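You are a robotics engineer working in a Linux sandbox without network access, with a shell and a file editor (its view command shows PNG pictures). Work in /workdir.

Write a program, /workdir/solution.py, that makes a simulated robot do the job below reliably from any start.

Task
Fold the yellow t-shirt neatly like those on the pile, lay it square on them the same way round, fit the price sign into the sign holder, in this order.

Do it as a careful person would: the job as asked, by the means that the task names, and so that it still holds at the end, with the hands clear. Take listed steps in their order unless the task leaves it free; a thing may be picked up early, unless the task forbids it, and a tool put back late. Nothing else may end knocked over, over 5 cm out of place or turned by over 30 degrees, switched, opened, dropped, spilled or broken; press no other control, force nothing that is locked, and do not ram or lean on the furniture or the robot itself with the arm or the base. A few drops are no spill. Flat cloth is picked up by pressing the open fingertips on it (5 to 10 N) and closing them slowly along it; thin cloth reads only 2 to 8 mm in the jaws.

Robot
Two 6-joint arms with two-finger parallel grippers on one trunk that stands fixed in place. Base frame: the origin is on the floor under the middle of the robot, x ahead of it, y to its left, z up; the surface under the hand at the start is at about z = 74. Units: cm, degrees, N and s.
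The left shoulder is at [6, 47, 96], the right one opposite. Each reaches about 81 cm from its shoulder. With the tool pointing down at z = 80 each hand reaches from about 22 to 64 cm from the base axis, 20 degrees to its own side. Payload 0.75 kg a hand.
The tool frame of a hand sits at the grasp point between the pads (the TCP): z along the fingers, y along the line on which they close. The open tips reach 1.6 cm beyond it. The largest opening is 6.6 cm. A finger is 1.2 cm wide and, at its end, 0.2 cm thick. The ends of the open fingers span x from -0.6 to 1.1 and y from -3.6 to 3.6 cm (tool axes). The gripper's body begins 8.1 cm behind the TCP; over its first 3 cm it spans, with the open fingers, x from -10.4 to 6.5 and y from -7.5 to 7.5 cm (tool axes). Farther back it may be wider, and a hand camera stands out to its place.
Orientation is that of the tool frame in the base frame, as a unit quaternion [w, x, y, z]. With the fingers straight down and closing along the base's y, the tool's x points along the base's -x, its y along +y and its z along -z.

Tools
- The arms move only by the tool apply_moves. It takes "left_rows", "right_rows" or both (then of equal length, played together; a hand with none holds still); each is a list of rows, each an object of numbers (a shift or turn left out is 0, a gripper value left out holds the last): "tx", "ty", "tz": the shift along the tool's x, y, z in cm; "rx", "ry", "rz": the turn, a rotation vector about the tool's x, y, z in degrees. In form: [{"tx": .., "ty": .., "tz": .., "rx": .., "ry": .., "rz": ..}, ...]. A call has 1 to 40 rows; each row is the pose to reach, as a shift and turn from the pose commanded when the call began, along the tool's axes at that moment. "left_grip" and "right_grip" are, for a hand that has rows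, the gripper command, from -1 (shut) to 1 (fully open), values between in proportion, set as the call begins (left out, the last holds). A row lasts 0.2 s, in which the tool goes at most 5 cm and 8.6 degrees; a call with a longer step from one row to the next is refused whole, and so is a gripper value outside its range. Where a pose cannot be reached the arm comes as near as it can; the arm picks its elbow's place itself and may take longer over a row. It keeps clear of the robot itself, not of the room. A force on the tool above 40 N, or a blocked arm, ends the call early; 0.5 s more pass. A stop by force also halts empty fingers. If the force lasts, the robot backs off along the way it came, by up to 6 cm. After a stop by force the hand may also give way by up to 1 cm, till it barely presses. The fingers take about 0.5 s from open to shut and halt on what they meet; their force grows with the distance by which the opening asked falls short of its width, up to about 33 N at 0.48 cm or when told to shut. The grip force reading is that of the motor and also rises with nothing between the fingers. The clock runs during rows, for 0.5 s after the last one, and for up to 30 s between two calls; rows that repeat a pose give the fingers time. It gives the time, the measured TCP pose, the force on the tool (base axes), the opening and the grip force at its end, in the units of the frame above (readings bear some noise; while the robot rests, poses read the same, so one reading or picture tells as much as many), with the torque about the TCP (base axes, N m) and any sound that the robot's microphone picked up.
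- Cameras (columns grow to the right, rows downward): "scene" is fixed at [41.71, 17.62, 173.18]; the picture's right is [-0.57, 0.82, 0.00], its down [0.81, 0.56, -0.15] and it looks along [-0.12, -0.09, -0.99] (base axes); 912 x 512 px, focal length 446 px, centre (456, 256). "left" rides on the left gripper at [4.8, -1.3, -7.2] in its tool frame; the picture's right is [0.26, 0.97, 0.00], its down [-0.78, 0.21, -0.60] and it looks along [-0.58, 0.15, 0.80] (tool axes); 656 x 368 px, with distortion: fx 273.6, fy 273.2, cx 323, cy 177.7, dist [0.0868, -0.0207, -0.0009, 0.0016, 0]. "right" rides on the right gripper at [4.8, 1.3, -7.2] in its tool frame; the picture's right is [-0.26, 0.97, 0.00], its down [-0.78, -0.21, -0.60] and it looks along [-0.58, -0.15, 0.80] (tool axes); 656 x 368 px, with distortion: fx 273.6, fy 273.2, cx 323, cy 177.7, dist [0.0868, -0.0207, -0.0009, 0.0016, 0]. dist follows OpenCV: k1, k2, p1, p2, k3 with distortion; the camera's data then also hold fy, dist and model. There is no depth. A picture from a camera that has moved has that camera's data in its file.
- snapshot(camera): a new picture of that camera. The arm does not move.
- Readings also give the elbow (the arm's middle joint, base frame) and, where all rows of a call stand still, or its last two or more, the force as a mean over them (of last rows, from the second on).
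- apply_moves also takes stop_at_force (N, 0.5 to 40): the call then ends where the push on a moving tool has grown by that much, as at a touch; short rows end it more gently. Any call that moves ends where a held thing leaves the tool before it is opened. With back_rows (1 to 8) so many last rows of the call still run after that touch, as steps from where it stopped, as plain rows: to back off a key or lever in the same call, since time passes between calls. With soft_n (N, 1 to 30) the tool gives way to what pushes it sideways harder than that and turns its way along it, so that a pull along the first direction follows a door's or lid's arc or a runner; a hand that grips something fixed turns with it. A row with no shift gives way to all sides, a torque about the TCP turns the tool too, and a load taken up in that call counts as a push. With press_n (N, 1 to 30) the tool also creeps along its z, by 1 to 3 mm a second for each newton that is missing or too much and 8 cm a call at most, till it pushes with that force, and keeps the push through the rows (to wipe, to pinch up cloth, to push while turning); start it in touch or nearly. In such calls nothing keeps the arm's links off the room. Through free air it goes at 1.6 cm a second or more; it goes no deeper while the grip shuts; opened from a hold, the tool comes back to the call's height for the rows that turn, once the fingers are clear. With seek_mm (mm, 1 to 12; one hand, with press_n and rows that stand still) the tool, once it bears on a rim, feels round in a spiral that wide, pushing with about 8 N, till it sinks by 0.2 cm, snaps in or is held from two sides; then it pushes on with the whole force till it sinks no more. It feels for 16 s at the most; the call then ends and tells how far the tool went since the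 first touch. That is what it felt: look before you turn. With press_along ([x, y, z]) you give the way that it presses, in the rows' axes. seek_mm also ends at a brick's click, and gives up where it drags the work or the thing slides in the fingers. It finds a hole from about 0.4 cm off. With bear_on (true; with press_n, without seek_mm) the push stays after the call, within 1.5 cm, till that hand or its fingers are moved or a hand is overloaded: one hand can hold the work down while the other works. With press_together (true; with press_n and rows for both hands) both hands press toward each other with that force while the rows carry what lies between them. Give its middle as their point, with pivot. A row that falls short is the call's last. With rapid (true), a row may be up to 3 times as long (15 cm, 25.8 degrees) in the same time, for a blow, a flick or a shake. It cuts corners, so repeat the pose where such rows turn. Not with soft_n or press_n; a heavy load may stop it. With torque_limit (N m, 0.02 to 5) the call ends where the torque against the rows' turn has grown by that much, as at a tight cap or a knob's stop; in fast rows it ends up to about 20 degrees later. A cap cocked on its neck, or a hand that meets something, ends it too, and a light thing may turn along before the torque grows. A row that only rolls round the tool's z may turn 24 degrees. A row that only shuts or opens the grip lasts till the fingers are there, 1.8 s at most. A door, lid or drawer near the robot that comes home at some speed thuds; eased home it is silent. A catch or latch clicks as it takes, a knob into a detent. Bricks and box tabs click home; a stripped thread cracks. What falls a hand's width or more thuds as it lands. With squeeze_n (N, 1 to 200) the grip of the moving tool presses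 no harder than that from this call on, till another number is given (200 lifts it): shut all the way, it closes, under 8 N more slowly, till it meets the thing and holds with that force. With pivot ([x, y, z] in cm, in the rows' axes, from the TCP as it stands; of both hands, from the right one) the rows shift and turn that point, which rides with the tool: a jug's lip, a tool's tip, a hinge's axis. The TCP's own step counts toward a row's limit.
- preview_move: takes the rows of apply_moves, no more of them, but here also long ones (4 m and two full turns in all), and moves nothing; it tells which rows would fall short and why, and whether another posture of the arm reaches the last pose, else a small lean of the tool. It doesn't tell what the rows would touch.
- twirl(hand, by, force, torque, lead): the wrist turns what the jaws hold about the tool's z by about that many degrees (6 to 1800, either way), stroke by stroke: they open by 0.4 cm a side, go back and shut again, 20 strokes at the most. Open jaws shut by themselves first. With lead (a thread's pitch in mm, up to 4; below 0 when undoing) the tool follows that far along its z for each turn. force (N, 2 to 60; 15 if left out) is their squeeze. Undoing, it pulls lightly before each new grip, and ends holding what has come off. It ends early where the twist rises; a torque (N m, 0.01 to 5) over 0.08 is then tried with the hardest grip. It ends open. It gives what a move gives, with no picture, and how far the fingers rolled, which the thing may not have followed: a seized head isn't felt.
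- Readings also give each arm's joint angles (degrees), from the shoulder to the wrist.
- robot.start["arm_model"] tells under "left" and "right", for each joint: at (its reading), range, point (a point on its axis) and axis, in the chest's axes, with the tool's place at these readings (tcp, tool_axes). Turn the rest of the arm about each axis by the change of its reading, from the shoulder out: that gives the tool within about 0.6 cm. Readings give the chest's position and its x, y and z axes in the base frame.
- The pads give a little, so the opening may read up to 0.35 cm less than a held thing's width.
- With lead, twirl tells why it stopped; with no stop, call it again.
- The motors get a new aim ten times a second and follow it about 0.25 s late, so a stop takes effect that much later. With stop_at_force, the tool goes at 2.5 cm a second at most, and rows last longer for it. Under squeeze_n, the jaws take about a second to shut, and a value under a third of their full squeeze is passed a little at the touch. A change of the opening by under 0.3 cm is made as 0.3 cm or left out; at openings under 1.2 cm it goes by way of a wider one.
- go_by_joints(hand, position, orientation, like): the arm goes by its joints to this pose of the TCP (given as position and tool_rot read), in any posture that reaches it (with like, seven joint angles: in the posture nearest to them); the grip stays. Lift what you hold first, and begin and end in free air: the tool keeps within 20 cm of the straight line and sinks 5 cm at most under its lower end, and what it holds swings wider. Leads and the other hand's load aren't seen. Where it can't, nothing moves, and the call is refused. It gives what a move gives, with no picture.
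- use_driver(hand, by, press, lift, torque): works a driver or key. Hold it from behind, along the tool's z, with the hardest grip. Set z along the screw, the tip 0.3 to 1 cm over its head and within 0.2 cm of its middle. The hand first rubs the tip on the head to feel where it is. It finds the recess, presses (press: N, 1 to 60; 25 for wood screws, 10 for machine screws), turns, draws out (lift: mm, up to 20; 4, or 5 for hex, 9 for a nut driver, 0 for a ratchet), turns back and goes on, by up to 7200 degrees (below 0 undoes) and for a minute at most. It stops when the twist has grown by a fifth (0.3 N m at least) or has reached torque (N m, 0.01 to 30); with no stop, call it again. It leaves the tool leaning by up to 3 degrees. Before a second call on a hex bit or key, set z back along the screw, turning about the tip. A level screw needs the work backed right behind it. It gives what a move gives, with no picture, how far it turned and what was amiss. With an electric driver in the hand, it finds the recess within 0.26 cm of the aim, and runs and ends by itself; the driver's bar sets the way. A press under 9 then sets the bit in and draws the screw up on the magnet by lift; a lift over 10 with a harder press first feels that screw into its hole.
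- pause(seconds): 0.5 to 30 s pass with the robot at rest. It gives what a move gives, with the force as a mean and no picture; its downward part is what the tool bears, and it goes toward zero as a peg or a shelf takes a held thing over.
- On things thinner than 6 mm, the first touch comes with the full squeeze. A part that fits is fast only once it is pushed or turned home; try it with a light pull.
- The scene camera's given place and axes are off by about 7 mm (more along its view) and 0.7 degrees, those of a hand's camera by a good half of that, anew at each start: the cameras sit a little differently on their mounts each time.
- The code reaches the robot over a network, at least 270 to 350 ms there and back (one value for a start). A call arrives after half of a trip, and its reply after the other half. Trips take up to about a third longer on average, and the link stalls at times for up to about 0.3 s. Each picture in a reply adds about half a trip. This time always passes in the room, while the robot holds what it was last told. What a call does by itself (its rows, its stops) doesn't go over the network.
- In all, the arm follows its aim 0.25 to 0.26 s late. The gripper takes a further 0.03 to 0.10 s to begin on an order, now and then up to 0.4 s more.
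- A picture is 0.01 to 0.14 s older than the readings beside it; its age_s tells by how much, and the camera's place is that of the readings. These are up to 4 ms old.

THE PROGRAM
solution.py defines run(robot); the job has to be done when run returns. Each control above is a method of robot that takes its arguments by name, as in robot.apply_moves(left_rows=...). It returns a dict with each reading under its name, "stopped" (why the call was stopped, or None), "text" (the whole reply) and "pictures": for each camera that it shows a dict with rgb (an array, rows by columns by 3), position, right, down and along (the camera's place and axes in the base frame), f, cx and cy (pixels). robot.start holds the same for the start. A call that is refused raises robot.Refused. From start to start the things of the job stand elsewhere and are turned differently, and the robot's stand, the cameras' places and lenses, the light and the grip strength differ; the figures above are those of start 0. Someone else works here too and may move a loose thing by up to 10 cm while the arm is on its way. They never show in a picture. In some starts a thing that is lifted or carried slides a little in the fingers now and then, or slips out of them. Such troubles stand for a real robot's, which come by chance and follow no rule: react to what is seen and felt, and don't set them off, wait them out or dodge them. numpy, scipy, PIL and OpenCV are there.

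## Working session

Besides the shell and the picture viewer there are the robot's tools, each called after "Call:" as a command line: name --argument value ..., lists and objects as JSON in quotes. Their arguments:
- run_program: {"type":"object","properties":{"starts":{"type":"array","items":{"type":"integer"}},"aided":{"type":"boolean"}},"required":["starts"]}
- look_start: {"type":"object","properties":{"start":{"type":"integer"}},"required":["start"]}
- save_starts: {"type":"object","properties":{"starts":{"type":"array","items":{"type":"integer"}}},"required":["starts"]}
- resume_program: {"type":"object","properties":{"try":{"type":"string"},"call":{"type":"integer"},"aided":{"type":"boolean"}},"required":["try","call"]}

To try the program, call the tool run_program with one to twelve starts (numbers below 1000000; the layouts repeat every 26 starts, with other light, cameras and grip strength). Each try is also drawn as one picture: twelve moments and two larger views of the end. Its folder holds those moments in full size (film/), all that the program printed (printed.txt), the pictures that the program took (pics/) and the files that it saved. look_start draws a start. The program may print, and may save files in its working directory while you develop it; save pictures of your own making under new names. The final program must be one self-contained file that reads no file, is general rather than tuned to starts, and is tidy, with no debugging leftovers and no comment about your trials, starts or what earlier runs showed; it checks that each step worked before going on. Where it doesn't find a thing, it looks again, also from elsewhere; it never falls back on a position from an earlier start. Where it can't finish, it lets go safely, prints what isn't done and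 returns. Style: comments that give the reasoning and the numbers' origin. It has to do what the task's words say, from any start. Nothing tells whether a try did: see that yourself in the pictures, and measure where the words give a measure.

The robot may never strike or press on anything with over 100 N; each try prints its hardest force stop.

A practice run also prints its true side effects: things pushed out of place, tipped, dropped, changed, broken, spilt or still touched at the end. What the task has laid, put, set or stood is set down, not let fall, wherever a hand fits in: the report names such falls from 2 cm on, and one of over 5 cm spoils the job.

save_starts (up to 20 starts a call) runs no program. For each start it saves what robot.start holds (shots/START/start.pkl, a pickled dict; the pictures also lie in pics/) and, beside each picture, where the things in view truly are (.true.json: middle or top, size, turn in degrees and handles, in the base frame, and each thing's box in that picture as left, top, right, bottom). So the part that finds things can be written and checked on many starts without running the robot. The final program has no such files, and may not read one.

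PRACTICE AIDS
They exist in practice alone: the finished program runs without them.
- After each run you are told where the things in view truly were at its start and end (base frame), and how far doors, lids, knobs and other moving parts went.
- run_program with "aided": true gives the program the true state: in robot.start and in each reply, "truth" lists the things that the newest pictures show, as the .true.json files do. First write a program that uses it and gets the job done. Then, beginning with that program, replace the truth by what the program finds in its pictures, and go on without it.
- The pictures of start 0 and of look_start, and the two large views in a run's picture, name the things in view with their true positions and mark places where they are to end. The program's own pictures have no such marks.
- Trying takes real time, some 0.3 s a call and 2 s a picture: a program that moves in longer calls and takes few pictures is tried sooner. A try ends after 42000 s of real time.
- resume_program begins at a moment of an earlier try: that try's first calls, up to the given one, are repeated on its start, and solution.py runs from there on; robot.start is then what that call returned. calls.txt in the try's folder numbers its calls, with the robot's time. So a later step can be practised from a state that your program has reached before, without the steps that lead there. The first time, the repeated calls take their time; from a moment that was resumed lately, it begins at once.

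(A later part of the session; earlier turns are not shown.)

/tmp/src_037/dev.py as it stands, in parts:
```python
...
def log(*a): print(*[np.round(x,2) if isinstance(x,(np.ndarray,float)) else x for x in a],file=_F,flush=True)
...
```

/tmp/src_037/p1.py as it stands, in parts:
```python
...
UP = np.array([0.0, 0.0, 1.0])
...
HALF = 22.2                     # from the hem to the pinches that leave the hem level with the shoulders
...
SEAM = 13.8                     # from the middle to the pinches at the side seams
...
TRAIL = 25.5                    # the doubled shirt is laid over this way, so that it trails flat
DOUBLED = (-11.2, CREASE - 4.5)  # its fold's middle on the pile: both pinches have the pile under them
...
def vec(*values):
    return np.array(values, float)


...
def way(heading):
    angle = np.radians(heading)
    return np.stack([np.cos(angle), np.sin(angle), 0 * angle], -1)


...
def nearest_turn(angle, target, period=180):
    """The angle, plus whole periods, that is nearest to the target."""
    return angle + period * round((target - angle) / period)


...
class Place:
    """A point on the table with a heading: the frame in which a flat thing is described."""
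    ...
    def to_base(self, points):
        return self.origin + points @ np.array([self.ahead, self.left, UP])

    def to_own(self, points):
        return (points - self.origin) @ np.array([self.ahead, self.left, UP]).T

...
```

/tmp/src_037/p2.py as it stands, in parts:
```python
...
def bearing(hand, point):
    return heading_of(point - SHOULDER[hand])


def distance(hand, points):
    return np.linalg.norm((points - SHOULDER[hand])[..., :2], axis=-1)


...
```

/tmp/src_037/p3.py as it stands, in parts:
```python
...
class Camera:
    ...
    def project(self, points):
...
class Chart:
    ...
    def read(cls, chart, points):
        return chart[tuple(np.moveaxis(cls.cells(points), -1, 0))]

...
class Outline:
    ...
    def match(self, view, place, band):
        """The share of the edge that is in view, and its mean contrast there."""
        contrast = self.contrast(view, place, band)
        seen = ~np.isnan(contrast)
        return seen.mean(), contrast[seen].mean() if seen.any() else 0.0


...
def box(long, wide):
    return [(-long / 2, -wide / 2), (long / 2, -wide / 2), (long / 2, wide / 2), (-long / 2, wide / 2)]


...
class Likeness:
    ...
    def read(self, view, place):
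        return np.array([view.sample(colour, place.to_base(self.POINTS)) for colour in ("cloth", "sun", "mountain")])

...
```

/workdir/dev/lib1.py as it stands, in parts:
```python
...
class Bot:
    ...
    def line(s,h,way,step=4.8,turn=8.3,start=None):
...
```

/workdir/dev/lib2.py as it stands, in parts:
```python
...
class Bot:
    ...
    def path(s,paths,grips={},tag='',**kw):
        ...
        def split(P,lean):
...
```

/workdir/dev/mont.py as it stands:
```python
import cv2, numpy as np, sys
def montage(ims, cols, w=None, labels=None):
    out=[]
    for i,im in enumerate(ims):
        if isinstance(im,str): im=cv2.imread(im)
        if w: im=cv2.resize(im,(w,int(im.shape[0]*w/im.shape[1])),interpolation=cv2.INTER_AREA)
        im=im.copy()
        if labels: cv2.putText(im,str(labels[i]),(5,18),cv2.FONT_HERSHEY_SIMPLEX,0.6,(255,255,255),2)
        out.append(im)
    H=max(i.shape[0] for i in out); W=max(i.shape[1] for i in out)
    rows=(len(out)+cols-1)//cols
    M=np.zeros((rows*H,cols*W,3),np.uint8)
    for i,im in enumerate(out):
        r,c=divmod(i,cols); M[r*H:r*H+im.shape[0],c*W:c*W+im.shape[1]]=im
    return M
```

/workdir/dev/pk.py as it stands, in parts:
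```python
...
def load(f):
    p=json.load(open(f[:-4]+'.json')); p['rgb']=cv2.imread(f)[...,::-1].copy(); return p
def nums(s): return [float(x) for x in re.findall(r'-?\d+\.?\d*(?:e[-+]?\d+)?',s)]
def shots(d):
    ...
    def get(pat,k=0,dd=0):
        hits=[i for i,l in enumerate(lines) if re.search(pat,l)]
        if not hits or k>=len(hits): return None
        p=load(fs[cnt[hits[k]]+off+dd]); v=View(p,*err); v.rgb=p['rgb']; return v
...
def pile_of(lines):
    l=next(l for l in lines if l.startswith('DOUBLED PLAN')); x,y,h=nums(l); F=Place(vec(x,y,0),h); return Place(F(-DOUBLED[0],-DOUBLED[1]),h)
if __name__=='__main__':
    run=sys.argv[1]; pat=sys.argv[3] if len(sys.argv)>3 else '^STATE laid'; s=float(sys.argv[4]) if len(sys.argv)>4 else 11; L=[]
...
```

View /workdir/view/a.jpg

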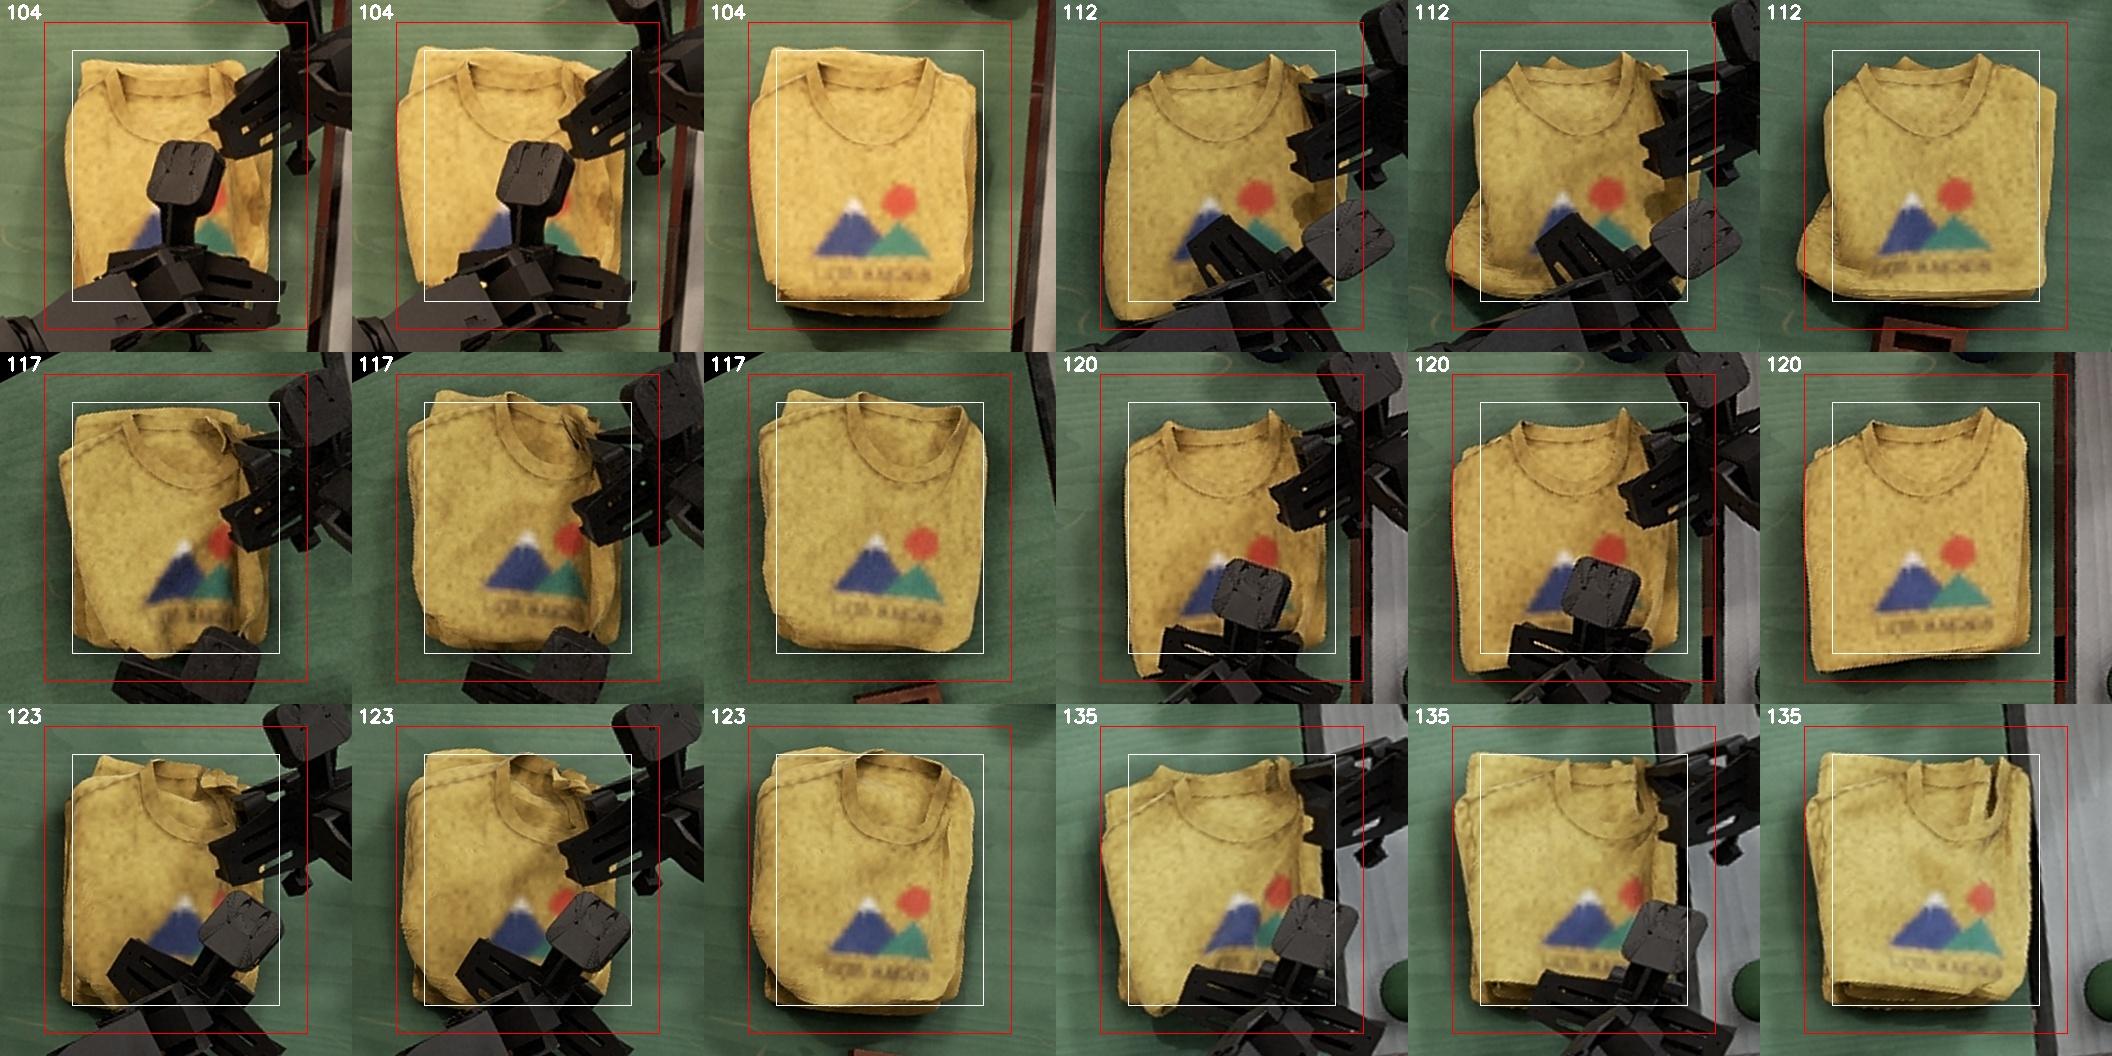

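```bash
cd /workdir && cat > dev/dq2.py <<'E'
import sys,glob,re,pickle; sys.path.insert(0,'/workdir/dev')
from pk import *
def quad(P,t):
    c=P.to_own(np.array(t['corners']))[:,:2]; return c[np.argsort(np.arctan2(c[:,1],c[:,0]))]
f=lambda a:' '.join('%5.1f'%x for x in np.ravel(a))
R=[]
for run in sys.argv[1:]:
  for d in sorted(glob.glob(f'/workdir/runs/{run}_start*')):
    lines=open(d+'/log.txt').read().split('\n'); S={s['n']:s for s in pickle.load(open(d+'/snaps.pkl','rb'))}
    try: P=pile_of(lines); i=next(i for i,l in enumerate(lines) if l.startswith('HELD AT'))
    except StopIteration: continue
    def snap(i0,step):
        while 0<=i0<len(lines):
            m=re.match(r'  snap (\d+) scene',lines[i0])
            if m and 'yellow t-shirt' in S[int(m[1])]['truth']: return S[int(m[1])]['truth']['yellow t-shirt'][0]
            i0+=step
    D=snap(i,-1); j=next((j for j,l in enumerate(lines) if l.startswith(('HELD0','STATE laid'))),None)
    if j is None: continue
    K=snap(j,-1); own=lambda t:P.to_own(np.array(t['own_corners']+[t['neck']]))[:,:2]
    o=own(D); k=own(K); q=quad(P,K)
    fl=nums([l for l in lines if l.startswith('FLAT (')][-1]); line=Place(vec(fl[3],fl[4],0),fl[5]); sp=line(HALF,SEAM); sr=line(HALF,-SEAM)
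    hl=nearest_turn(line.heading+90,bearing('left',sp))-line.heading; hr=nearest_turn(line.heading+90,bearing('right',sr))-line.heading
    F=Place(P(*DOUBLED),P.heading)
    tw=lambda h,hh,p:hh+P.heading-bearing(h,p)
    di=next(i for i,l in enumerate(lines) if l.startswith('DOUBLED PLAN'))
    ms=[nums(l) for l in lines[di:i] if l.startswith('   miss')]
    m=np.array(ms)[:,:3]@np.array([P.ahead,P.left,UP]).T
    db=nums([l for l in lines[:i] if l.startswith('DOUBLED (')][-1])
    R.append((P.heading,run,d.split('start')[1].rjust(3),'P',f(P.origin[:2]),'%3.0f'%P.heading,'line %3.0f'%line.heading,'twL %4.0f'%tw('left',hl,F(0,SEAM)),'twR %4.0f'%tw('right',hr,F(0,-SEAM)),'dL %3.0f'%distance('left',F(TRAIL,SEAM)),'missL',f(m[[1,2,-1],:2]),'est',f(db[6:9]),'neck',f(o[4,1]),'foldL',f(quad(P,D)[3]),'| NL',f(q[3]),'FL',f(q[2][1])))
for r in sorted(R): print(*r[1:])
E
python3 dev/dq2.py 035 036 038
```

```text
036  91 P  56.0  -5.0 -12 line -60 twL  115 twR   35 dL  78 missL  -0.3   0.1  -0.8   0.2  -0.0  -0.0 est  -1.5  -0.5  -4.1 neck   1.8 foldL -11.2  17.3 | NL  -9.3   5.1 FL   6.8
038 117 P  56.3  -4.7 -11 line -70 twL  116 twR   36 dL  78 missL  -0.3   0.0  -0.5   0.3  -0.1   0.1 est  -0.5   1.1  -4.6 neck   1.6 foldL -10.2  16.7 | NL  -9.9   6.3 FL   8.8
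035  70 P  58.3  -6.3 -11 line -55 twL  117 twR   39 dL  80 missL   0.5  -0.1  -0.8   0.4  -0.0  -0.1 est  -0.8  -0.5  -2.5 neck   2.4 foldL -11.2  17.3 | NL -12.0   5.6 FL   8.9
036  70 P  58.4  -6.3 -11 line -46 twL  117 twR   39 dL  80 missL   0.7  -0.1  -0.8   0.1   0.2  -0.0 est  -1.9  -1.5  -8.8 neck   1.8 foldL -10.9  16.5 | NL -10.8   4.0 FL   9.5
035  65 P  55.9  -5.7 -11 line -72 twL  118 twR   37 dL  77 missL  -0.5  -0.1  -0.6   0.4  -0.0  -0.2 est  -1.6  -0.4  -4.7 neck   1.3 foldL -11.4  15.9 | NL -11.4   6.2 FL   8.5
035  73 P  55.5  -7.7  -7 line -63 twL  125 twR   44 dL  77 missL  -0.4  -0.1  -0.4   0.3  -0.0   0.1 est  -0.5   1.8   2.9 neck   4.2 foldL -11.8  18.8 | NL -13.6   6.3 FL   7.9
038 135 P  57.8  -6.5  -5 line -47 twL  125 twR   47 dL  78 missL  -0.4  -0.3  -0.5   0.4  -0.0   0.1 est  -0.2   1.5  -0.2 neck   3.1 foldL -11.6  18.2 | NL -12.7   7.2 FL  10.2
035  66 P  60.2  -7.3  -1 line -65 twL  130 twR   55 dL  78 missL  -0.2  -0.0  -0.7   0.4  -0.0  -0.1 est  -0.1   3.1  -2.0 neck   5.9 foldL -11.4  18.2 | NL -14.1   7.8 FL  10.0
038 127 P  58.7  -8.0  -1 line -55 twL  132 twR   55 dL  77 missL  -0.4   0.1  -0.6   0.4   0.1  -0.1 est  -1.2  -0.5  -1.9 neck   2.5 foldL -10.6  17.0 | NL -11.5   9.2 FL   8.6
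036  94 P  55.0  -5.6  -0 line -21 twL  133 twR   51 dL  73 missL  -0.4   0.1  -0.3   0.1  -0.1   0.2 est  -0.5   1.8   1.9 neck   4.6 foldL -10.8  19.7 | NL -12.3   7.6 FL   8.4
036  80 P  56.0  -9.8   0 line -19 twL  136 twR   56 dL  75 missL  -0.1   0.0  -0.3   0.5   0.0   0.1 est  -1.3   1.4   1.0 neck   3.8 foldL  -9.6  18.9 | NL -10.3   8.4 FL   7.6
038 120 P  54.7  -5.2   0 line -15 twL  134 twR   51 dL  72 missL  -0.3   0.1  -0.2   0.1  -0.3   0.2 est  -0.6   0.4  -1.5 neck   2.5 foldL -11.4  18.0 | NL -13.2   8.3 FL   8.6
035  68 P  54.1  -4.2   0 line -42 twL  133 twR   49 dL  71 missL  -0.0   0.0  -0.4   0.4  -0.1  -0.0 est  -1.5   0.3   3.5 neck   5.3 foldL -10.8  17.9 | NL -11.8   9.2 FL   9.8
036  54 P  55.7  -8.6   1 line  -9 twL  -44 twR   55 dL  74 missL  -0.4   0.3  -0.5   0.2  -0.0   0.0 est  -2.7   1.3  -3.8 neck   7.5 foldL -12.0  21.6 | NL -13.4   8.8 FL   8.7
038 104 P  51.9  -3.2   5 line -44 twL  140 twR   52 dL  67 missL  -0.1   0.1   0.1   0.1  -0.0  -0.2 est  -1.6   1.1   1.6 neck   4.7 foldL -11.5  18.9 | NL -11.3   7.8 FL   8.5
036  60 P  49.2 -11.9   6 line -30 twL  150 twR   60 dL  69 missL  -0.0  -0.1  -0.2   0.3  -0.1   0.1 est  -2.3   0.9   7.2 neck   6.1 foldL -10.3  20.1 | NL -13.2   9.1 FL   9.3
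035  71 P  57.2  -7.7   6 line -32 twL  141 twR   62 dL  73 missL  -0.0  -0.0  -0.7   0.4  -0.0   0.1 est  -0.5   2.2   1.6 neck   4.9 foldL -10.5  18.6 | NL -13.2   9.3 FL   9.6
038 107 P  54.4  -8.5   6 line -59 twL  145 twR   62 dL  71 missL  -0.1  -0.1  -0.7   0.3  -0.3   0.3 est  -2.3   1.8   5.2 neck   5.8 foldL -11.4  19.4 | NL -13.0   7.7 FL   8.5
035  61 P  58.7  -6.7   7 line -48 twL  140 twR   63 dL  74 missL  -0.2   0.1  -0.3   0.3  -0.1   0.0 est  -2.2   1.6   5.0 neck   5.0 foldL -11.8  18.2 | NL -11.2   8.3 FL  10.2
035  77 P  58.9  -5.9   7 line -55 twL  140 twR   62 dL  74 missL  -0.2  -0.1  -0.2   0.1  -0.0  -0.1 est  -1.3   1.8   5.6 neck   5.0 foldL -11.5  17.5 | NL -12.7   9.1 FL   9.6
035  53 P  56.4  -4.7   7 line -82 twL  141 twR   60 dL  71 missL  -0.3   0.3  -0.3   0.1   0.0   0.2 est  -2.5  -2.0   3.2 neck   2.2 foldL -10.6  18.7 | NL  -7.2  10.2 FL  10.1
036  79 P  55.6  -4.5   7 line -64 twL  142 twR   59 dL  70 missL  -0.1   0.1  -0.3   0.0   0.1  -0.1 est  -3.4   1.1   2.7 neck   5.5 foldL -10.9  19.7 | NL -10.2   7.5 FL   8.3
036  81 P  53.7  -8.6   8 line -66 twL  147 twR   63 dL  70 missL  -0.2  -0.1  -0.2   0.2   0.1  -0.0 est  -2.8   1.7   6.3 neck   5.9 foldL -12.6  15.1 | NL -12.9   7.3 FL   7.7
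038 123 P  55.1  -9.0   8 line -48 twL  147 twR   65 dL  71 missL  -0.1   0.1  -0.2   0.2  -0.2   0.1 est  -1.0   3.1  -2.4 neck   2.6 foldL -10.0  18.5 | NL  -9.1   8.2 FL   6.2
035  64 P  56.3  -5.0   8 line -24 twL  144 twR   62 dL  70 missL  -0.2   0.1  -0.3   0.2   0.0  -0.1 est  -2.0   1.6   2.7 neck   4.5 foldL  -9.8  21.6 | NL -12.6   7.0 FL   8.3
035  55 P  54.2  -8.4   9 line -64 twL  148 twR   64 dL  70 missL  -0.1   0.2  -0.4   0.2  -0.0   0.0 est  -0.6   0.3  -5.2 neck   2.3 foldL -11.7  16.6 | NL -11.3   8.0 FL   8.3
036  86 P  50.4 -10.3   9 line -22 twL  153 twR   63 dL  68 missL  -0.2   0.1  -0.2  -0.0  -0.0  -0.1 est  -0.7   1.8   5.3 neck   5.6 foldL -11.7  19.5 | NL  -9.3   9.0 FL   6.7
038 112 P  48.5 -11.6  10 line -19 twL  -24 twR   65 dL  67 missL  -0.3   0.1   0.2   0.1  -0.1   0.0 est  -0.7   0.8  -0.4 neck   4.4 foldL -11.8  19.0 | NL -12.9   9.8 FL   9.5
038 129 P  61.4  -4.3  12 line -58 twL  144 twR   69 dL  73 missL  -0.4   0.0  -0.1   0.3  -0.0   0.1 est  -1.3   0.8   1.7 neck   4.8 foldL -11.9  17.7 | NL -11.5  10.1 FL  10.2
```

```bash
cd /workdir && cat dev/fl.py; python3 dev/un.py 037 "104 105 106 107 112 117 120 121 122 123 127 129" flat 11 4
```

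```text
"""fl.py run "starts": the spread shirt in its own frame"""
import sys; sys.path.insert(0,'/workdir/dev')
from pk import *
run=sys.argv[1]; L=[]; s=7
for n in sys.argv[2].split():
    lines,get=shots(f'/workdir/runs/{run}_start{n}')
    for k,l in enumerate([l for l in lines if l.startswith('FLAT (')]):
        q=nums(l); P=Place(vec(q[3],q[4],0),q[5]); v=get(r'^FLAT \(',k)
        g=np.stack(np.meshgrid(np.arange(47,-5,-1/s),np.arange(28,-28,-1/s),74.3,indexing='ij'),-1)[:,:,0]
        uv=v.project(P.to_base(g)).astype(np.float32); im=cv2.remap(v.rgb,uv[...,0],uv[...,1],cv2.INTER_CUBIC)[...,::-1].copy()
        cv2.rectangle(im,(int(12.5*s),int(4.3*s)),(int(43.5*s),int(47*s)),(255,255,255),1); cv2.line(im,(0,int(24.65*s)),(56*s,int(24.65*s)),(0,0,255),1)
        L.append((im,n))
cv2.imwrite('/workdir/view/a.jpg',montage([a for a,_ in L],int(sys.argv[3]) if len(sys.argv)>3 else 4,None,[b for _,b in L]))
```

View /workdir/view/a.jpg

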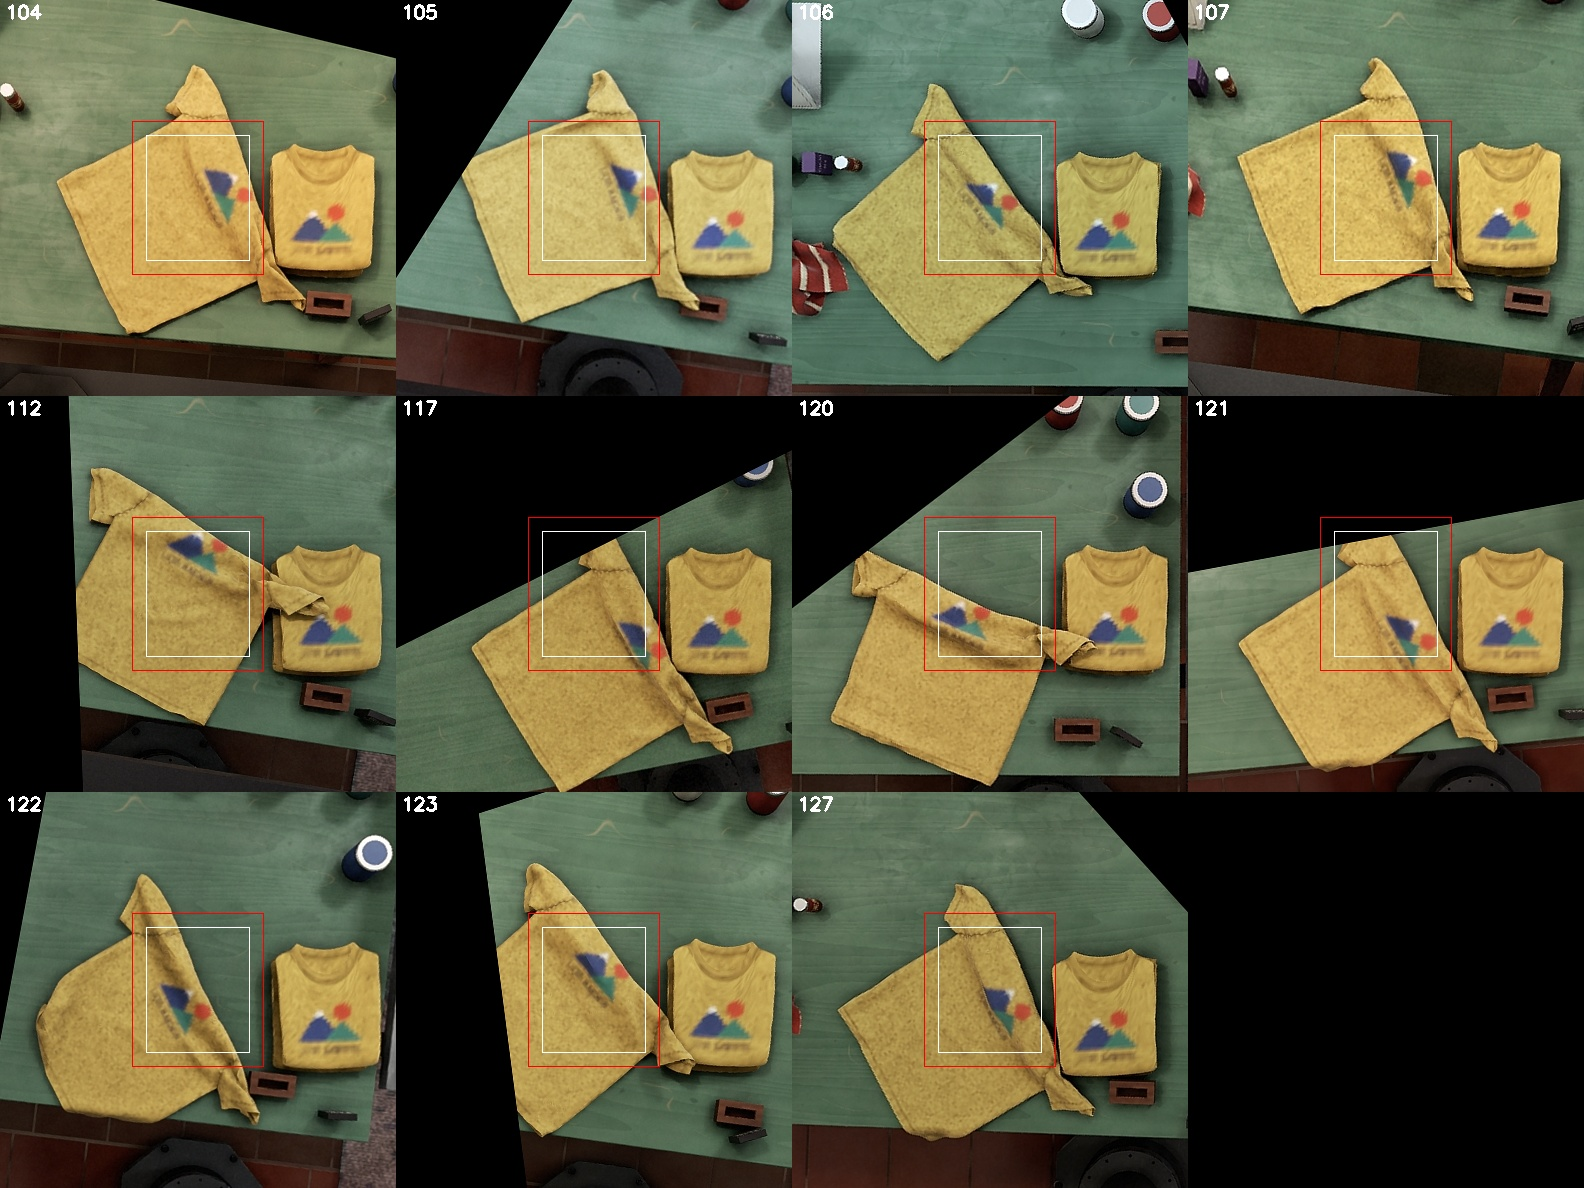

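```bash
cd /workdir && cat > dev/fq.py <<'E'
import sys,glob,re,pickle; sys.path.insert(0,'/workdir/dev')
from pk import *
f=lambda a:' '.join('%5.1f'%x for x in np.ravel(a))
for run in sys.argv[1:]:
  for d in sorted(glob.glob(f'/workdir/runs/{run}_start*')):
    lines=open(d+'/log.txt').read().split('\n'); S={s['n']:s for s in pickle.load(open(d+'/snaps.pkl','rb'))}
    def snap(i0,step):
        while 0<=i0<len(lines):
            m=re.match(r'  snap (\d+) scene',lines[i0])
            if m and 'yellow t-shirt' in S[int(m[1])]['truth']: return S[int(m[1])]['truth']['yellow t-shirt'][0]
            i0+=step
    for i,l in enumerate(lines):
        if l.startswith('FLAT ('):
            q=nums(l); G=Place(vec(q[0],q[1],0),q[2]); G=Place(G(-HALF),G.heading); H=Place(vec(q[3],q[4],0),q[5]); t=snap(i,-1)
            o=G.to_own(np.array(t['own_corners']+[t['neck']])); 
            print(run,d.split('start')[1].rjust(3),'L%2d'%(int(d.split('start')[1])%26),'plan',f(G.origin[:2]),'%3.0f'%G.heading,'hemL',f(o[0]),'hemR',f(o[1]),'slR',f(o[2,:2]),'slL',f(o[3,:2]),'neck',f(o[4,:2]),'fit',f(G.to_own(H.origin)[:2]),'%3.0f'%(H.heading-G.heading),' '.join('%.2f'%x for x in q[6:9]),f(q[9:11]))
E
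python3 dev/fq.py 035 036 038
```

```text
035  53 L 1 plan  43.9  36.1 -60 hemL  10.6  18.9  74.2 hemR   1.5  -9.6  74.3 slR  27.6 -26.9 slL  36.4   9.6 neck  27.0  -6.6 fit   5.9   5.5 -22 1.00 0.76 1.00  24.4  -0.2
035  55 L 3 plan  42.3  31.9 -50 hemL   9.7  20.1  74.2 hemR   1.5 -10.0  74.8 slR  28.9 -24.9 slL  35.6  13.9 neck  24.8  -3.5 fit   4.4   4.5 -14 0.80 0.81 1.00  26.1   0.3
035  61 L 9 plan  41.1  33.5 -45 hemL   1.4  16.0  74.2 hemR  -0.1 -14.1  75.0 slR  27.7 -23.6 slL  31.3  21.8 neck  27.6  -1.3 fit   0.2   1.2  -3 1.00 0.68 1.00  26.1   1.5
035  64 L12 plan  31.7  30.9 -25 hemL   0.5  14.7  74.2 hemR   1.2 -15.8  74.6 slR  28.1 -21.3 slL  29.2  21.2 neck  24.8  -0.3 fit   0.4  -0.1   1 0.86 0.72 1.00  26.5   1.3
035  65 L13 plan  43.1  33.9 -65 hemL   3.1  17.5  74.2 hemR  -0.8 -12.9  75.2 slR  27.9 -24.0 slL  32.9  19.3 neck  25.6  -1.8 fit   0.5   2.9  -7 1.00 0.69 1.00  25.9  -0.1
035  66 L14 plan  43.9  36.1 -60 hemL   1.3  17.0  74.2 hemR  -1.6 -13.0  75.0 slR  26.5 -24.7 slL  31.6  20.8 neck  33.5  -1.4 fit  -0.7   1.6  -5 1.00 0.71 1.00 
035  68 L16 plan  36.9  35.9 -40 hemL   0.9  15.8  74.2 hemR  -0.1 -14.9  74.8 slR  26.5 -23.9 slL  27.1  20.9 neck  22.1  -1.0 fit  -0.7   0.8  -2 1.00 0.65 1.00  26.4   0.1
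035  70 L18 plan  41.6  39.1 -55 hemL  -2.9  11.2  74.5 hemR   3.0 -11.6  65.5 slR  27.8 -25.9 slL  29.9  22.0 neck  19.7  -1.7 fit  -2.9  -1.3  -0 1.00 0.40 1.00  26.2   0.2
035  71 L19 plan  36.7  30.1 -30 hemL   0.8  15.2  74.2 hemR  -0.3 -15.2  74.1 slR  28.0 -23.2 slL  29.8  20.4 neck  24.2   0.1 fit  -0.9  -0.6  -2 0.96 0.69 0.95  26.8   1.8
035  73 L21 plan  43.9  36.1 -60 hemL   0.6  16.8  74.2 hemR  -1.7 -14.2  75.1 slR  27.0 -25.3 slL  29.1  20.6 neck  21.5  -1.9 fit  -1.2   0.6  -3 0.96 0.68 1.00  26.2   0.9
035  77 L25 plan  43.6  36.1 -55 hemL   1.3  18.1  74.2 hemR   1.1 -12.4  75.0 slR  29.0 -19.9 slL  30.2  24.4 neck  26.5   3.7 fit   0.9   3.3  -0 0.99 0.79 1.00  25.4   1.5
036  53 L 1 plan  43.9  36.1 -60 hemL   1.3  16.1  74.2 hemR   1.2 -14.2  75.1 slR  30.3 -19.6 slL  32.3  20.6 neck  25.7  -1.5 fit   2.2   1.9  -0 1.00 0.90 1.00  25.4   1.1
036  54 L 2 plan  29.2  26.0 -15 hemL  -0.4  17.6  74.2 hemR   4.7 -13.5  74.5 slR  32.8 -14.7 slL  19.2  24.1 neck  18.7   3.1 fit   1.3   0.8  10 0.87 0.78 1.00 
036  54 L 2 plan  30.4  21.7  -5 hemL   2.9  18.8  74.2 hemR   1.0 -12.0  74.6 slR  26.7 -18.9 slL  22.5  21.0 neck  17.4  -0.4 fit   0.7   2.7  -4 0.88 0.76 1.00  24.7   1.0
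036  55 L 3 plan  42.3  32.9 -50 hemL   0.1  16.2  74.3 hemR   5.4 -13.5  75.0 slR  25.2  -5.0 slL  31.0  24.7 neck  26.4   2.1 fit   2.3   0.9  12 0.67 0.88 0.95  25.1   3.7
036  55 L 3 plan  42.6  29.0 -38 hemL   1.7  17.3  74.3 hemR  -0.0 -12.6  75.0 slR  20.5 -11.1 slL  32.7  19.7 neck  23.8  -2.6 fit   0.6   1.9  -2 0.69 0.93 1.00  25.7   3.1
036  60 L 8 plan  31.8  24.6 -20 hemL   3.4  16.0  74.2 hemR   0.3 -14.3  74.2 slR  27.9 -24.4 slL  29.5  16.1 neck  21.1  -3.7 fit   1.6   0.6 -10 1.00 0.71 0.95  24.8   0.5
036  70 L18 plan  41.6  39.1 -55 hemL  -2.2   7.1  74.2 hemR   3.3 -11.8  63.6 slR  28.2 -25.4 slL  28.2  22.0 neck  20.7  -1.3 fit  -3.2  -3.8   6 1.00 0.33 1.00  25.1  -0.6
036  70 L18 plan  41.6  39.1 -55 hemL  -2.2   7.1  74.2 hemR   3.3 -11.8  63.6 slR  28.2 -25.4 slL  28.2  22.0 neck  20.7  -1.3 fit  -3.3  -4.6   9 0.63 0.56 1.00  24.8   0.5
036  79 L 1 plan  43.9  36.1 -60 hemL   1.7  16.0  74.2 hemR   0.2 -14.5  74.8 slR  27.7 -24.0 slL  32.5  20.3 neck  26.9   0.6 fit   1.4   1.4  -4 1.00 0.81 1.00  25.7   1.2
036  80 L 2 plan  30.2  25.0 -15 hemL   1.2  16.0  74.6 hemR  -0.9 -13.9  74.3 slR  26.9 -22.9 slL  30.2  20.5 neck  22.9  -0.4 fit  -1.0  -0.1  -4 0.87 0.78 1.00  25.9   1.6
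036  81 L 3 plan  43.9  36.1 -60 hemL   2.3  17.4  74.2 hemR  -1.1 -12.2  75.0 slR  28.5 -23.9 slL  32.4  21.1 neck  23.4   0.6 fit   0.6   2.6  -6 1.00 0.79 1.00  25.9   1.5
036  86 L 8 plan  30.8  25.6 -20 hemL   0.6  15.2  74.2 hemR  -0.1 -15.8  74.7 slR  26.8 -23.3 slL  30.3  20.1 neck  25.9  -2.3 fit  -0.2  -1.1  -2 1.00 0.68 0.95  26.0   1.4
036  91 L13 plan  41.9  35.1 -60 hemL  -1.0  11.8  74.2 hemR   0.7 -16.4  70.6 slR  28.7 -26.0 slL  28.4  18.9 neck  23.8  -4.2 fit  -1.7  -1.9  -0 1.00 0.59 1.00  25.7   0.2
036  94 L16 plan  30.8  30.6 -20 hemL  -0.1  14.4  74.2 hemR  -1.0 -17.1  74.8 slR  26.2 -24.0 slL  31.4  19.7 neck  21.5  -1.8 fit  -1.7  -2.1  -1 1.00 0.66 1.00  25.4   1.5
038 104 L 0 plan  34.9  36.9 -40 hemL  -1.1  15.0  74.2 hemR  -2.7 -15.6  73.2 slR  26.5 -25.1 slL  30.8  21.8 neck  22.5  -0.9 fit  -2.6  -0.7  -4 1.00 0.64 1.00  25.9   1.6
038 107 L 3 plan  42.6  34.1 -55 hemL   1.6  17.2  74.2 hemR  -0.6 -13.5  74.8 slR  28.4 -23.0 slL  31.6  21.8 neck  28.0  -0.9 fit   0.6   2.1  -4 1.00 0.77 1.00  26.1   1.6
038 112 L 8 plan  30.8  24.6 -20 hemL   1.3  12.4  74.2 hemR   1.5 -18.9  74.7 slR  27.4 -25.7 slL  31.2  18.8 neck  22.0  -2.9 fit   0.8  -4.5   1 0.78 0.75 1.00  25.5   0.7
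038 117 L13 plan  43.1  34.9 -65 hemL   1.5  16.9  74.2 hemR  -1.5 -13.4  75.2 slR  27.6 -24.8 slL  32.5  21.6 neck  23.4  -0.5 fit  -0.9   1.3  -5 1.00 0.67 1.00  25.8   1.2
038 120 L16 plan  29.2  29.0 -15 hemL  -0.1  15.7  74.5 hemR  -1.5 -16.0  74.1 slR  26.7 -24.3 slL  28.1  19.9 neck  20.8  -1.8 fit  -2.2  -0.3   0 1.00 0.63 1.00  24.7   0.1
038 122 L18 plan  42.6  39.1 -55 hemL   5.1   7.8  74.2 hemR   0.5 -11.2  66.3 slR  27.9 -25.3 slL  29.4  22.1 neck  19.8  -1.1 fit   3.0  -1.8   3 1.00 0.33 0.80  19.2  -0.3
038 122 L18 plan  42.6  39.1 -55 hemL   5.1   7.8  74.2 hemR   0.5 -11.2  66.3 slR  27.9 -25.3 slL  29.4  22.1 neck  19.8  -1.1 fit   0.7  -2.3   4 0.78 0.45 0.85  19.8   1.0
038 123 L19 plan  41.1  31.5 -45 hemL   1.7  14.6  74.2 hemR   0.6 -16.3  74.5 slR  26.4 -23.5 slL  31.8  19.7 neck  23.7   0.1 fit   0.1  -1.6  -3 0.51 0.72 1.00  26.1   1.6
038 127 L23 plan  42.3  33.9 -50 hemL   0.1  16.0  74.2 hemR  -0.4 -12.1  70.3 slR  27.9 -25.1 slL  32.1  22.1 neck  23.9  -0.3 fit  -0.7   2.3  -5 1.00 0.56 1.00  25.6   0.1
038 129 L25 plan  43.6  37.1 -55 hemL   1.2  15.5  74.2 hemR   0.1 -13.9  72.7 slR  29.0 -22.9 slL  31.6  20.9 neck  25.3   0.8 fit   0.6   1.4  -3 1.00 0.78 0.95  25.7   1.5
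038 135 L 5 plan  42.1  34.5 -45 hemL  -0.7  15.0  74.2 hemR  -2.0 -16.1  75.1 slR  26.7 -25.5 slL  29.9  18.6 neck  22.2  -2.8 fit  -1.6  -0.7  -2 0.94 0.69 1.00  26.2   1.4
```

```bash
cd /workdir && cat > dev/dv.py <<'E'
"""dv.py "run:start ...": doubled state in the estimated fold frame with the pinch marks"""
import sys; sys.path.insert(0,'/workdir/dev')
from pk import *
def doubled(a):
    run,n=a.split(':'); lines,get=shots(f'/workdir/runs/{run}_start{n}')
    H=[l for l in lines if l.startswith('DOUBLED (')]
    if not H: return None
    q=nums(H[-1]); i=lines.index(H[-1]); t=nums([l for l in lines[:i] if "'own'" in l][-1].split("'own'")[1])
    return get(r'^DOUBLED \(',len(H)-1),Place(vec(q[3],q[4],0),q[5]),pile_of(lines),np.reshape(t[:15],(5,3))
def draw(v,F,s,z=79.4,A=(27,-4),B=(25,-21)):
    g=np.stack(np.meshgrid(np.arange(A[0],A[1],-1/s),np.arange(B[0],B[1],-1/s),z,indexing='ij'),-1)[:,:,0]
    uv=v.project(F.to_base(g)).astype(np.float32); im=cv2.remap(v.rgb,uv[...,0],uv[...,1],cv2.INTER_CUBIC)[...,::-1].copy()
    return im,lambda p:(int((B[0]-F.to_own(p)[1])*s),int((A[0]-F.to_own(p)[0])*s))
if __name__=='__main__':
    L=[]; s=float(sys.argv[2]) if len(sys.argv)>2 else 11
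    for a in sys.argv[1].split():
        r=doubled(a)
        if not r: continue
        v,F,P,t=r; im,px=draw(v,F,s)
        c=F(19.7,-7.8); w=way(F.heading+120)*3.3; cv2.line(im,px(c-w),px(c+w),(0,0,255),1)
        c=F(2,-7.8); w=way(F.heading+75)*2; cv2.line(im,px(c-w),px(c+w),(0,0,255),1)
        cv2.polylines(im,[np.array([px(P(*b)) for b in box(22.9,18.9)])],True,(255,255,255),1)
        cv2.line(im,px(F(0,0)),px(F(21.8,0)),(255,0,0),1); cv2.circle(im,px(t[4]),3,(255,0,255),-1)
        L.append((im,a))
    cv2.imwrite('/workdir/view/a.jpg',montage([a for a,_ in L],int(sys.argv[3]) if len(sys.argv)>3 else 4,None,[b for _,b in L]))
E
python3 dev/dv.py "038:104 038:107 038:112 038:117 038:120 038:123 038:127 038:129 038:135 036:70 036:91 036:86 036:94 036:80 036:81 036:79" 11 4
```

```text
(no output)
```

View /workdir/view/a.jpg

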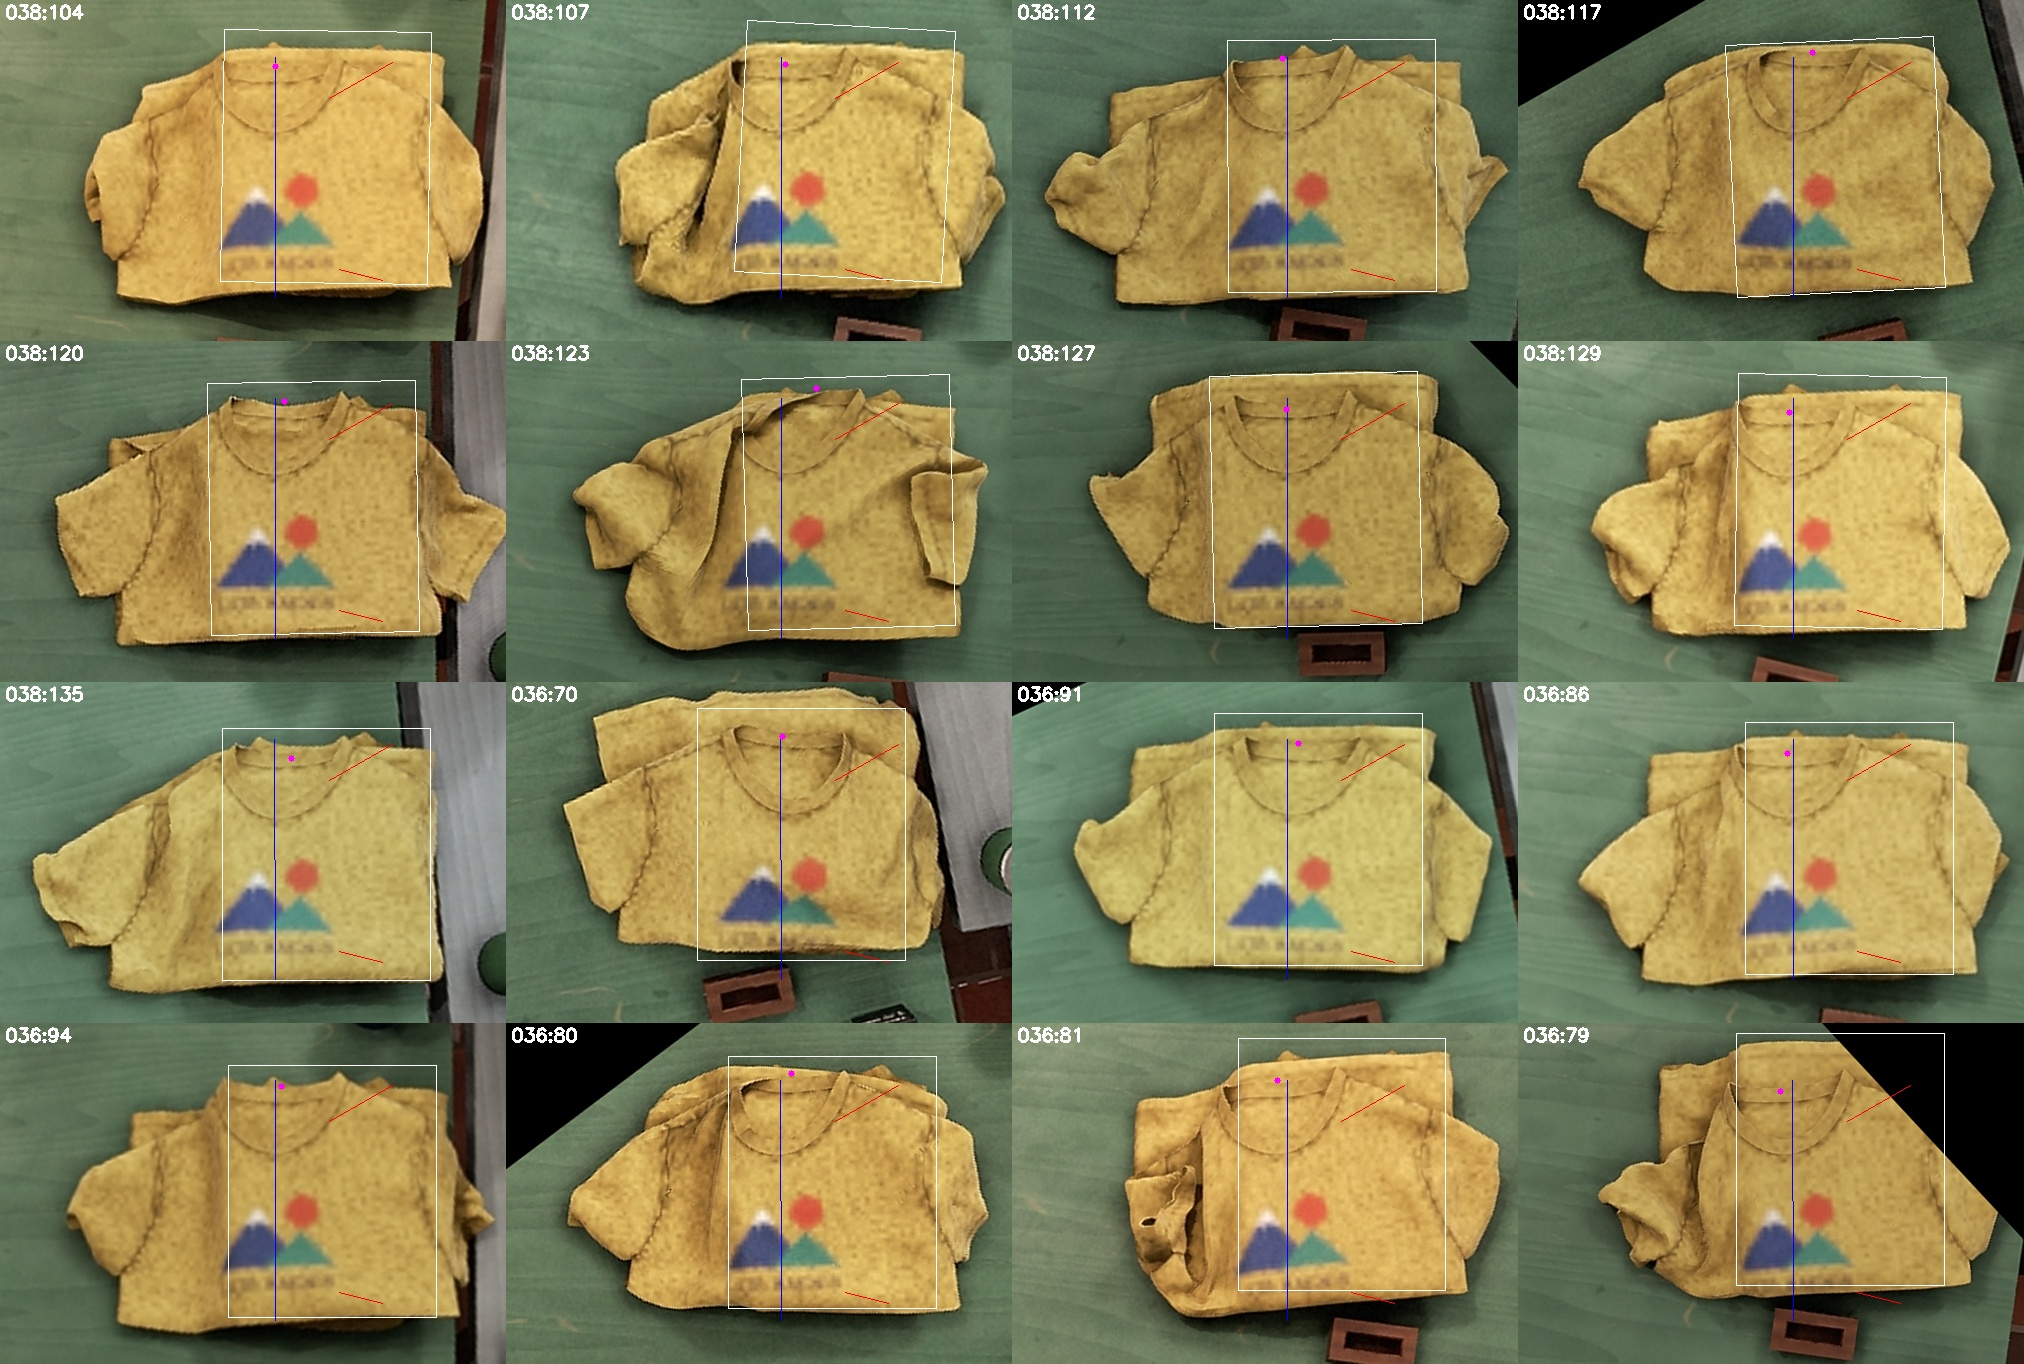

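```bash
cd /workdir && python3 -c "
import pickle
s=pickle.load(open('shots/19/start.pkl','rb'))
for j in s['arm_model']['left'] if isinstance(s['arm_model']['left'],list) else s['arm_model']['left'].items(): print(j)
"; ls runs/037_start123 runs/037_start123/film; cat dev/plan_all.py 2>/dev/null | head -50; ls dev; cat dev/d129.py
```

```text
('at', [51.5, 14.88, 0.0, 72.48, 0.13, 93.35, 51.36])
('range', [[-175.0, 175.0], [-104.0, 70.0], [0.0, 0.0], [2.0, 178.0], [-175.0, 175.0], [-105.0, 126.0], [-175.0, 175.0]])
('point', [[6.0, 47.0, -4.81], [6.0, 47.0, 0.0], [6.0, 47.0, 0.0], [14.38, 36.47, 27.46], [26.81, 20.83, 28.39], [33.03, 13.01, 28.85], [32.93, 13.1, 18.37]])
('axis', [[0.0, 0.0, -1.0], [0.7827, 0.6225, 0.0], [0.0, 0.0, 0.0], [0.7827, 0.6225, 0.0], [-0.6218, 0.7818, -0.046], [0.7827, 0.6224, -0.0023], [0.0095, -0.0083, 0.9999]])
('slides', [False, False, False, False, False, False, False])
('tcp', [32.85, 13.18, 8.87])
('tool_axes', [[-1.0, 0.0019, 0.0087], [0.0019, 1.0, 0.0082], [-0.0087, 0.0083, -0.9999]])
runs/037_start123:
calls.txt
film
film.png
pics
printed.txt
solution.py
un.pkl

runs/037_start123/film:
00_0s.png
01_19s.png
02_38s.png
03_75s.png
04_92s.png
05_132s.png
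06_173s.png
07_234s.png
08_295s.png
09_321s.png
10_354s.png
11_398s.png
cf.py
chain.py
clr.py
clr2.py
clr3.py
clr4.py
clr5.py
clr6.py
colors.py
cover.py
d129.py
dbl.py
dh.py
dq.py
dq2.py
dv.py
e1.py
e10.py
e11.py
e12.py
e13.py
e14.py
e15.py
e16.py
e17.py
e18.py
e19.py
e2.py
e20.py
e21.py
e22.py
e23.py
e24.py
e25.py
e26.py
e27.py
e28.py
e3.py
e4.py
e5.py
e6.py
e7.py
e8.py
e9.py
ed.py
ex.py
far.py
fitclear.py
fl.py
fp.py
fq.py
geo.py
gs.py
hang.py
heaps.py
hf.py
hp.py
hv.py
lay.py
lib0.py
lib1.py
lib2.py
lint.py
lk.py
mock.py
mont.py
pin.py
pk.py
plan.py
plantest.py
pm.py
pt2.py
pt3.py
pt4.py
reach.py
rows.py
shift.py
shift2.py
shift3.py
show.py
side.py
sp.py
tag.py
tops.py
un.py
v1.py
v10.py
v11.py
v12.py
v13.py
v14.py
v15.py
v16.py
v17.py
v18.py
v19.py
v2.py
v20.py
v3.py
v4.py
v5.py
v6.py
v7.py
v8.py
v9.py
import sys,glob,numpy as np,cv2; sys.path.insert(0,'/workdir/dev')
src=''.join(open(f'/workdir/src/p{i}.py').read() for i in(1,2,3,4)); log=lambda *a:None; exec(src)
import json
def load(f):
    p=json.load(open(f[:-4]+'.json')); p['rgb']=cv2.imread(f)[...,::-1].copy(); return p
Place.__repr__=lambda s:'(%.1f %.1f h%.1f)'%(s.origin[0],s.origin[1],s.heading)
d='/workdir/runs/037_start129/pics/'
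v=View(load(d+'017_scene.png')); H=find_holder(v); S=find_sign(v,H); home=find_pile(v); room=Room(v,H,S,home); print(H,S,home,room.edge)
room.sign=room.sign_aside()
for k in (50,63,75,87,99,111,122,133):
    v=View(load(d+'%03d_scene.png'%k)); P=find_pile(v,room.pile); room.pile=P
    c,s=room.plan(home); print(k,P,'lay %.1f'%room.lay_cost(P.origin,P.heading),'ret',room.return_cost(home),'holder gap %.1f'%room.to_pile(H.to_base(np.pad(box(HOLDER_LONG,HOLDER_WIDE),((0,0),(0,1))))).min(),'plan %.1f'%c,s and (s.hand,P.to_own(s.start).round(1),s.shift,s.pile))
```

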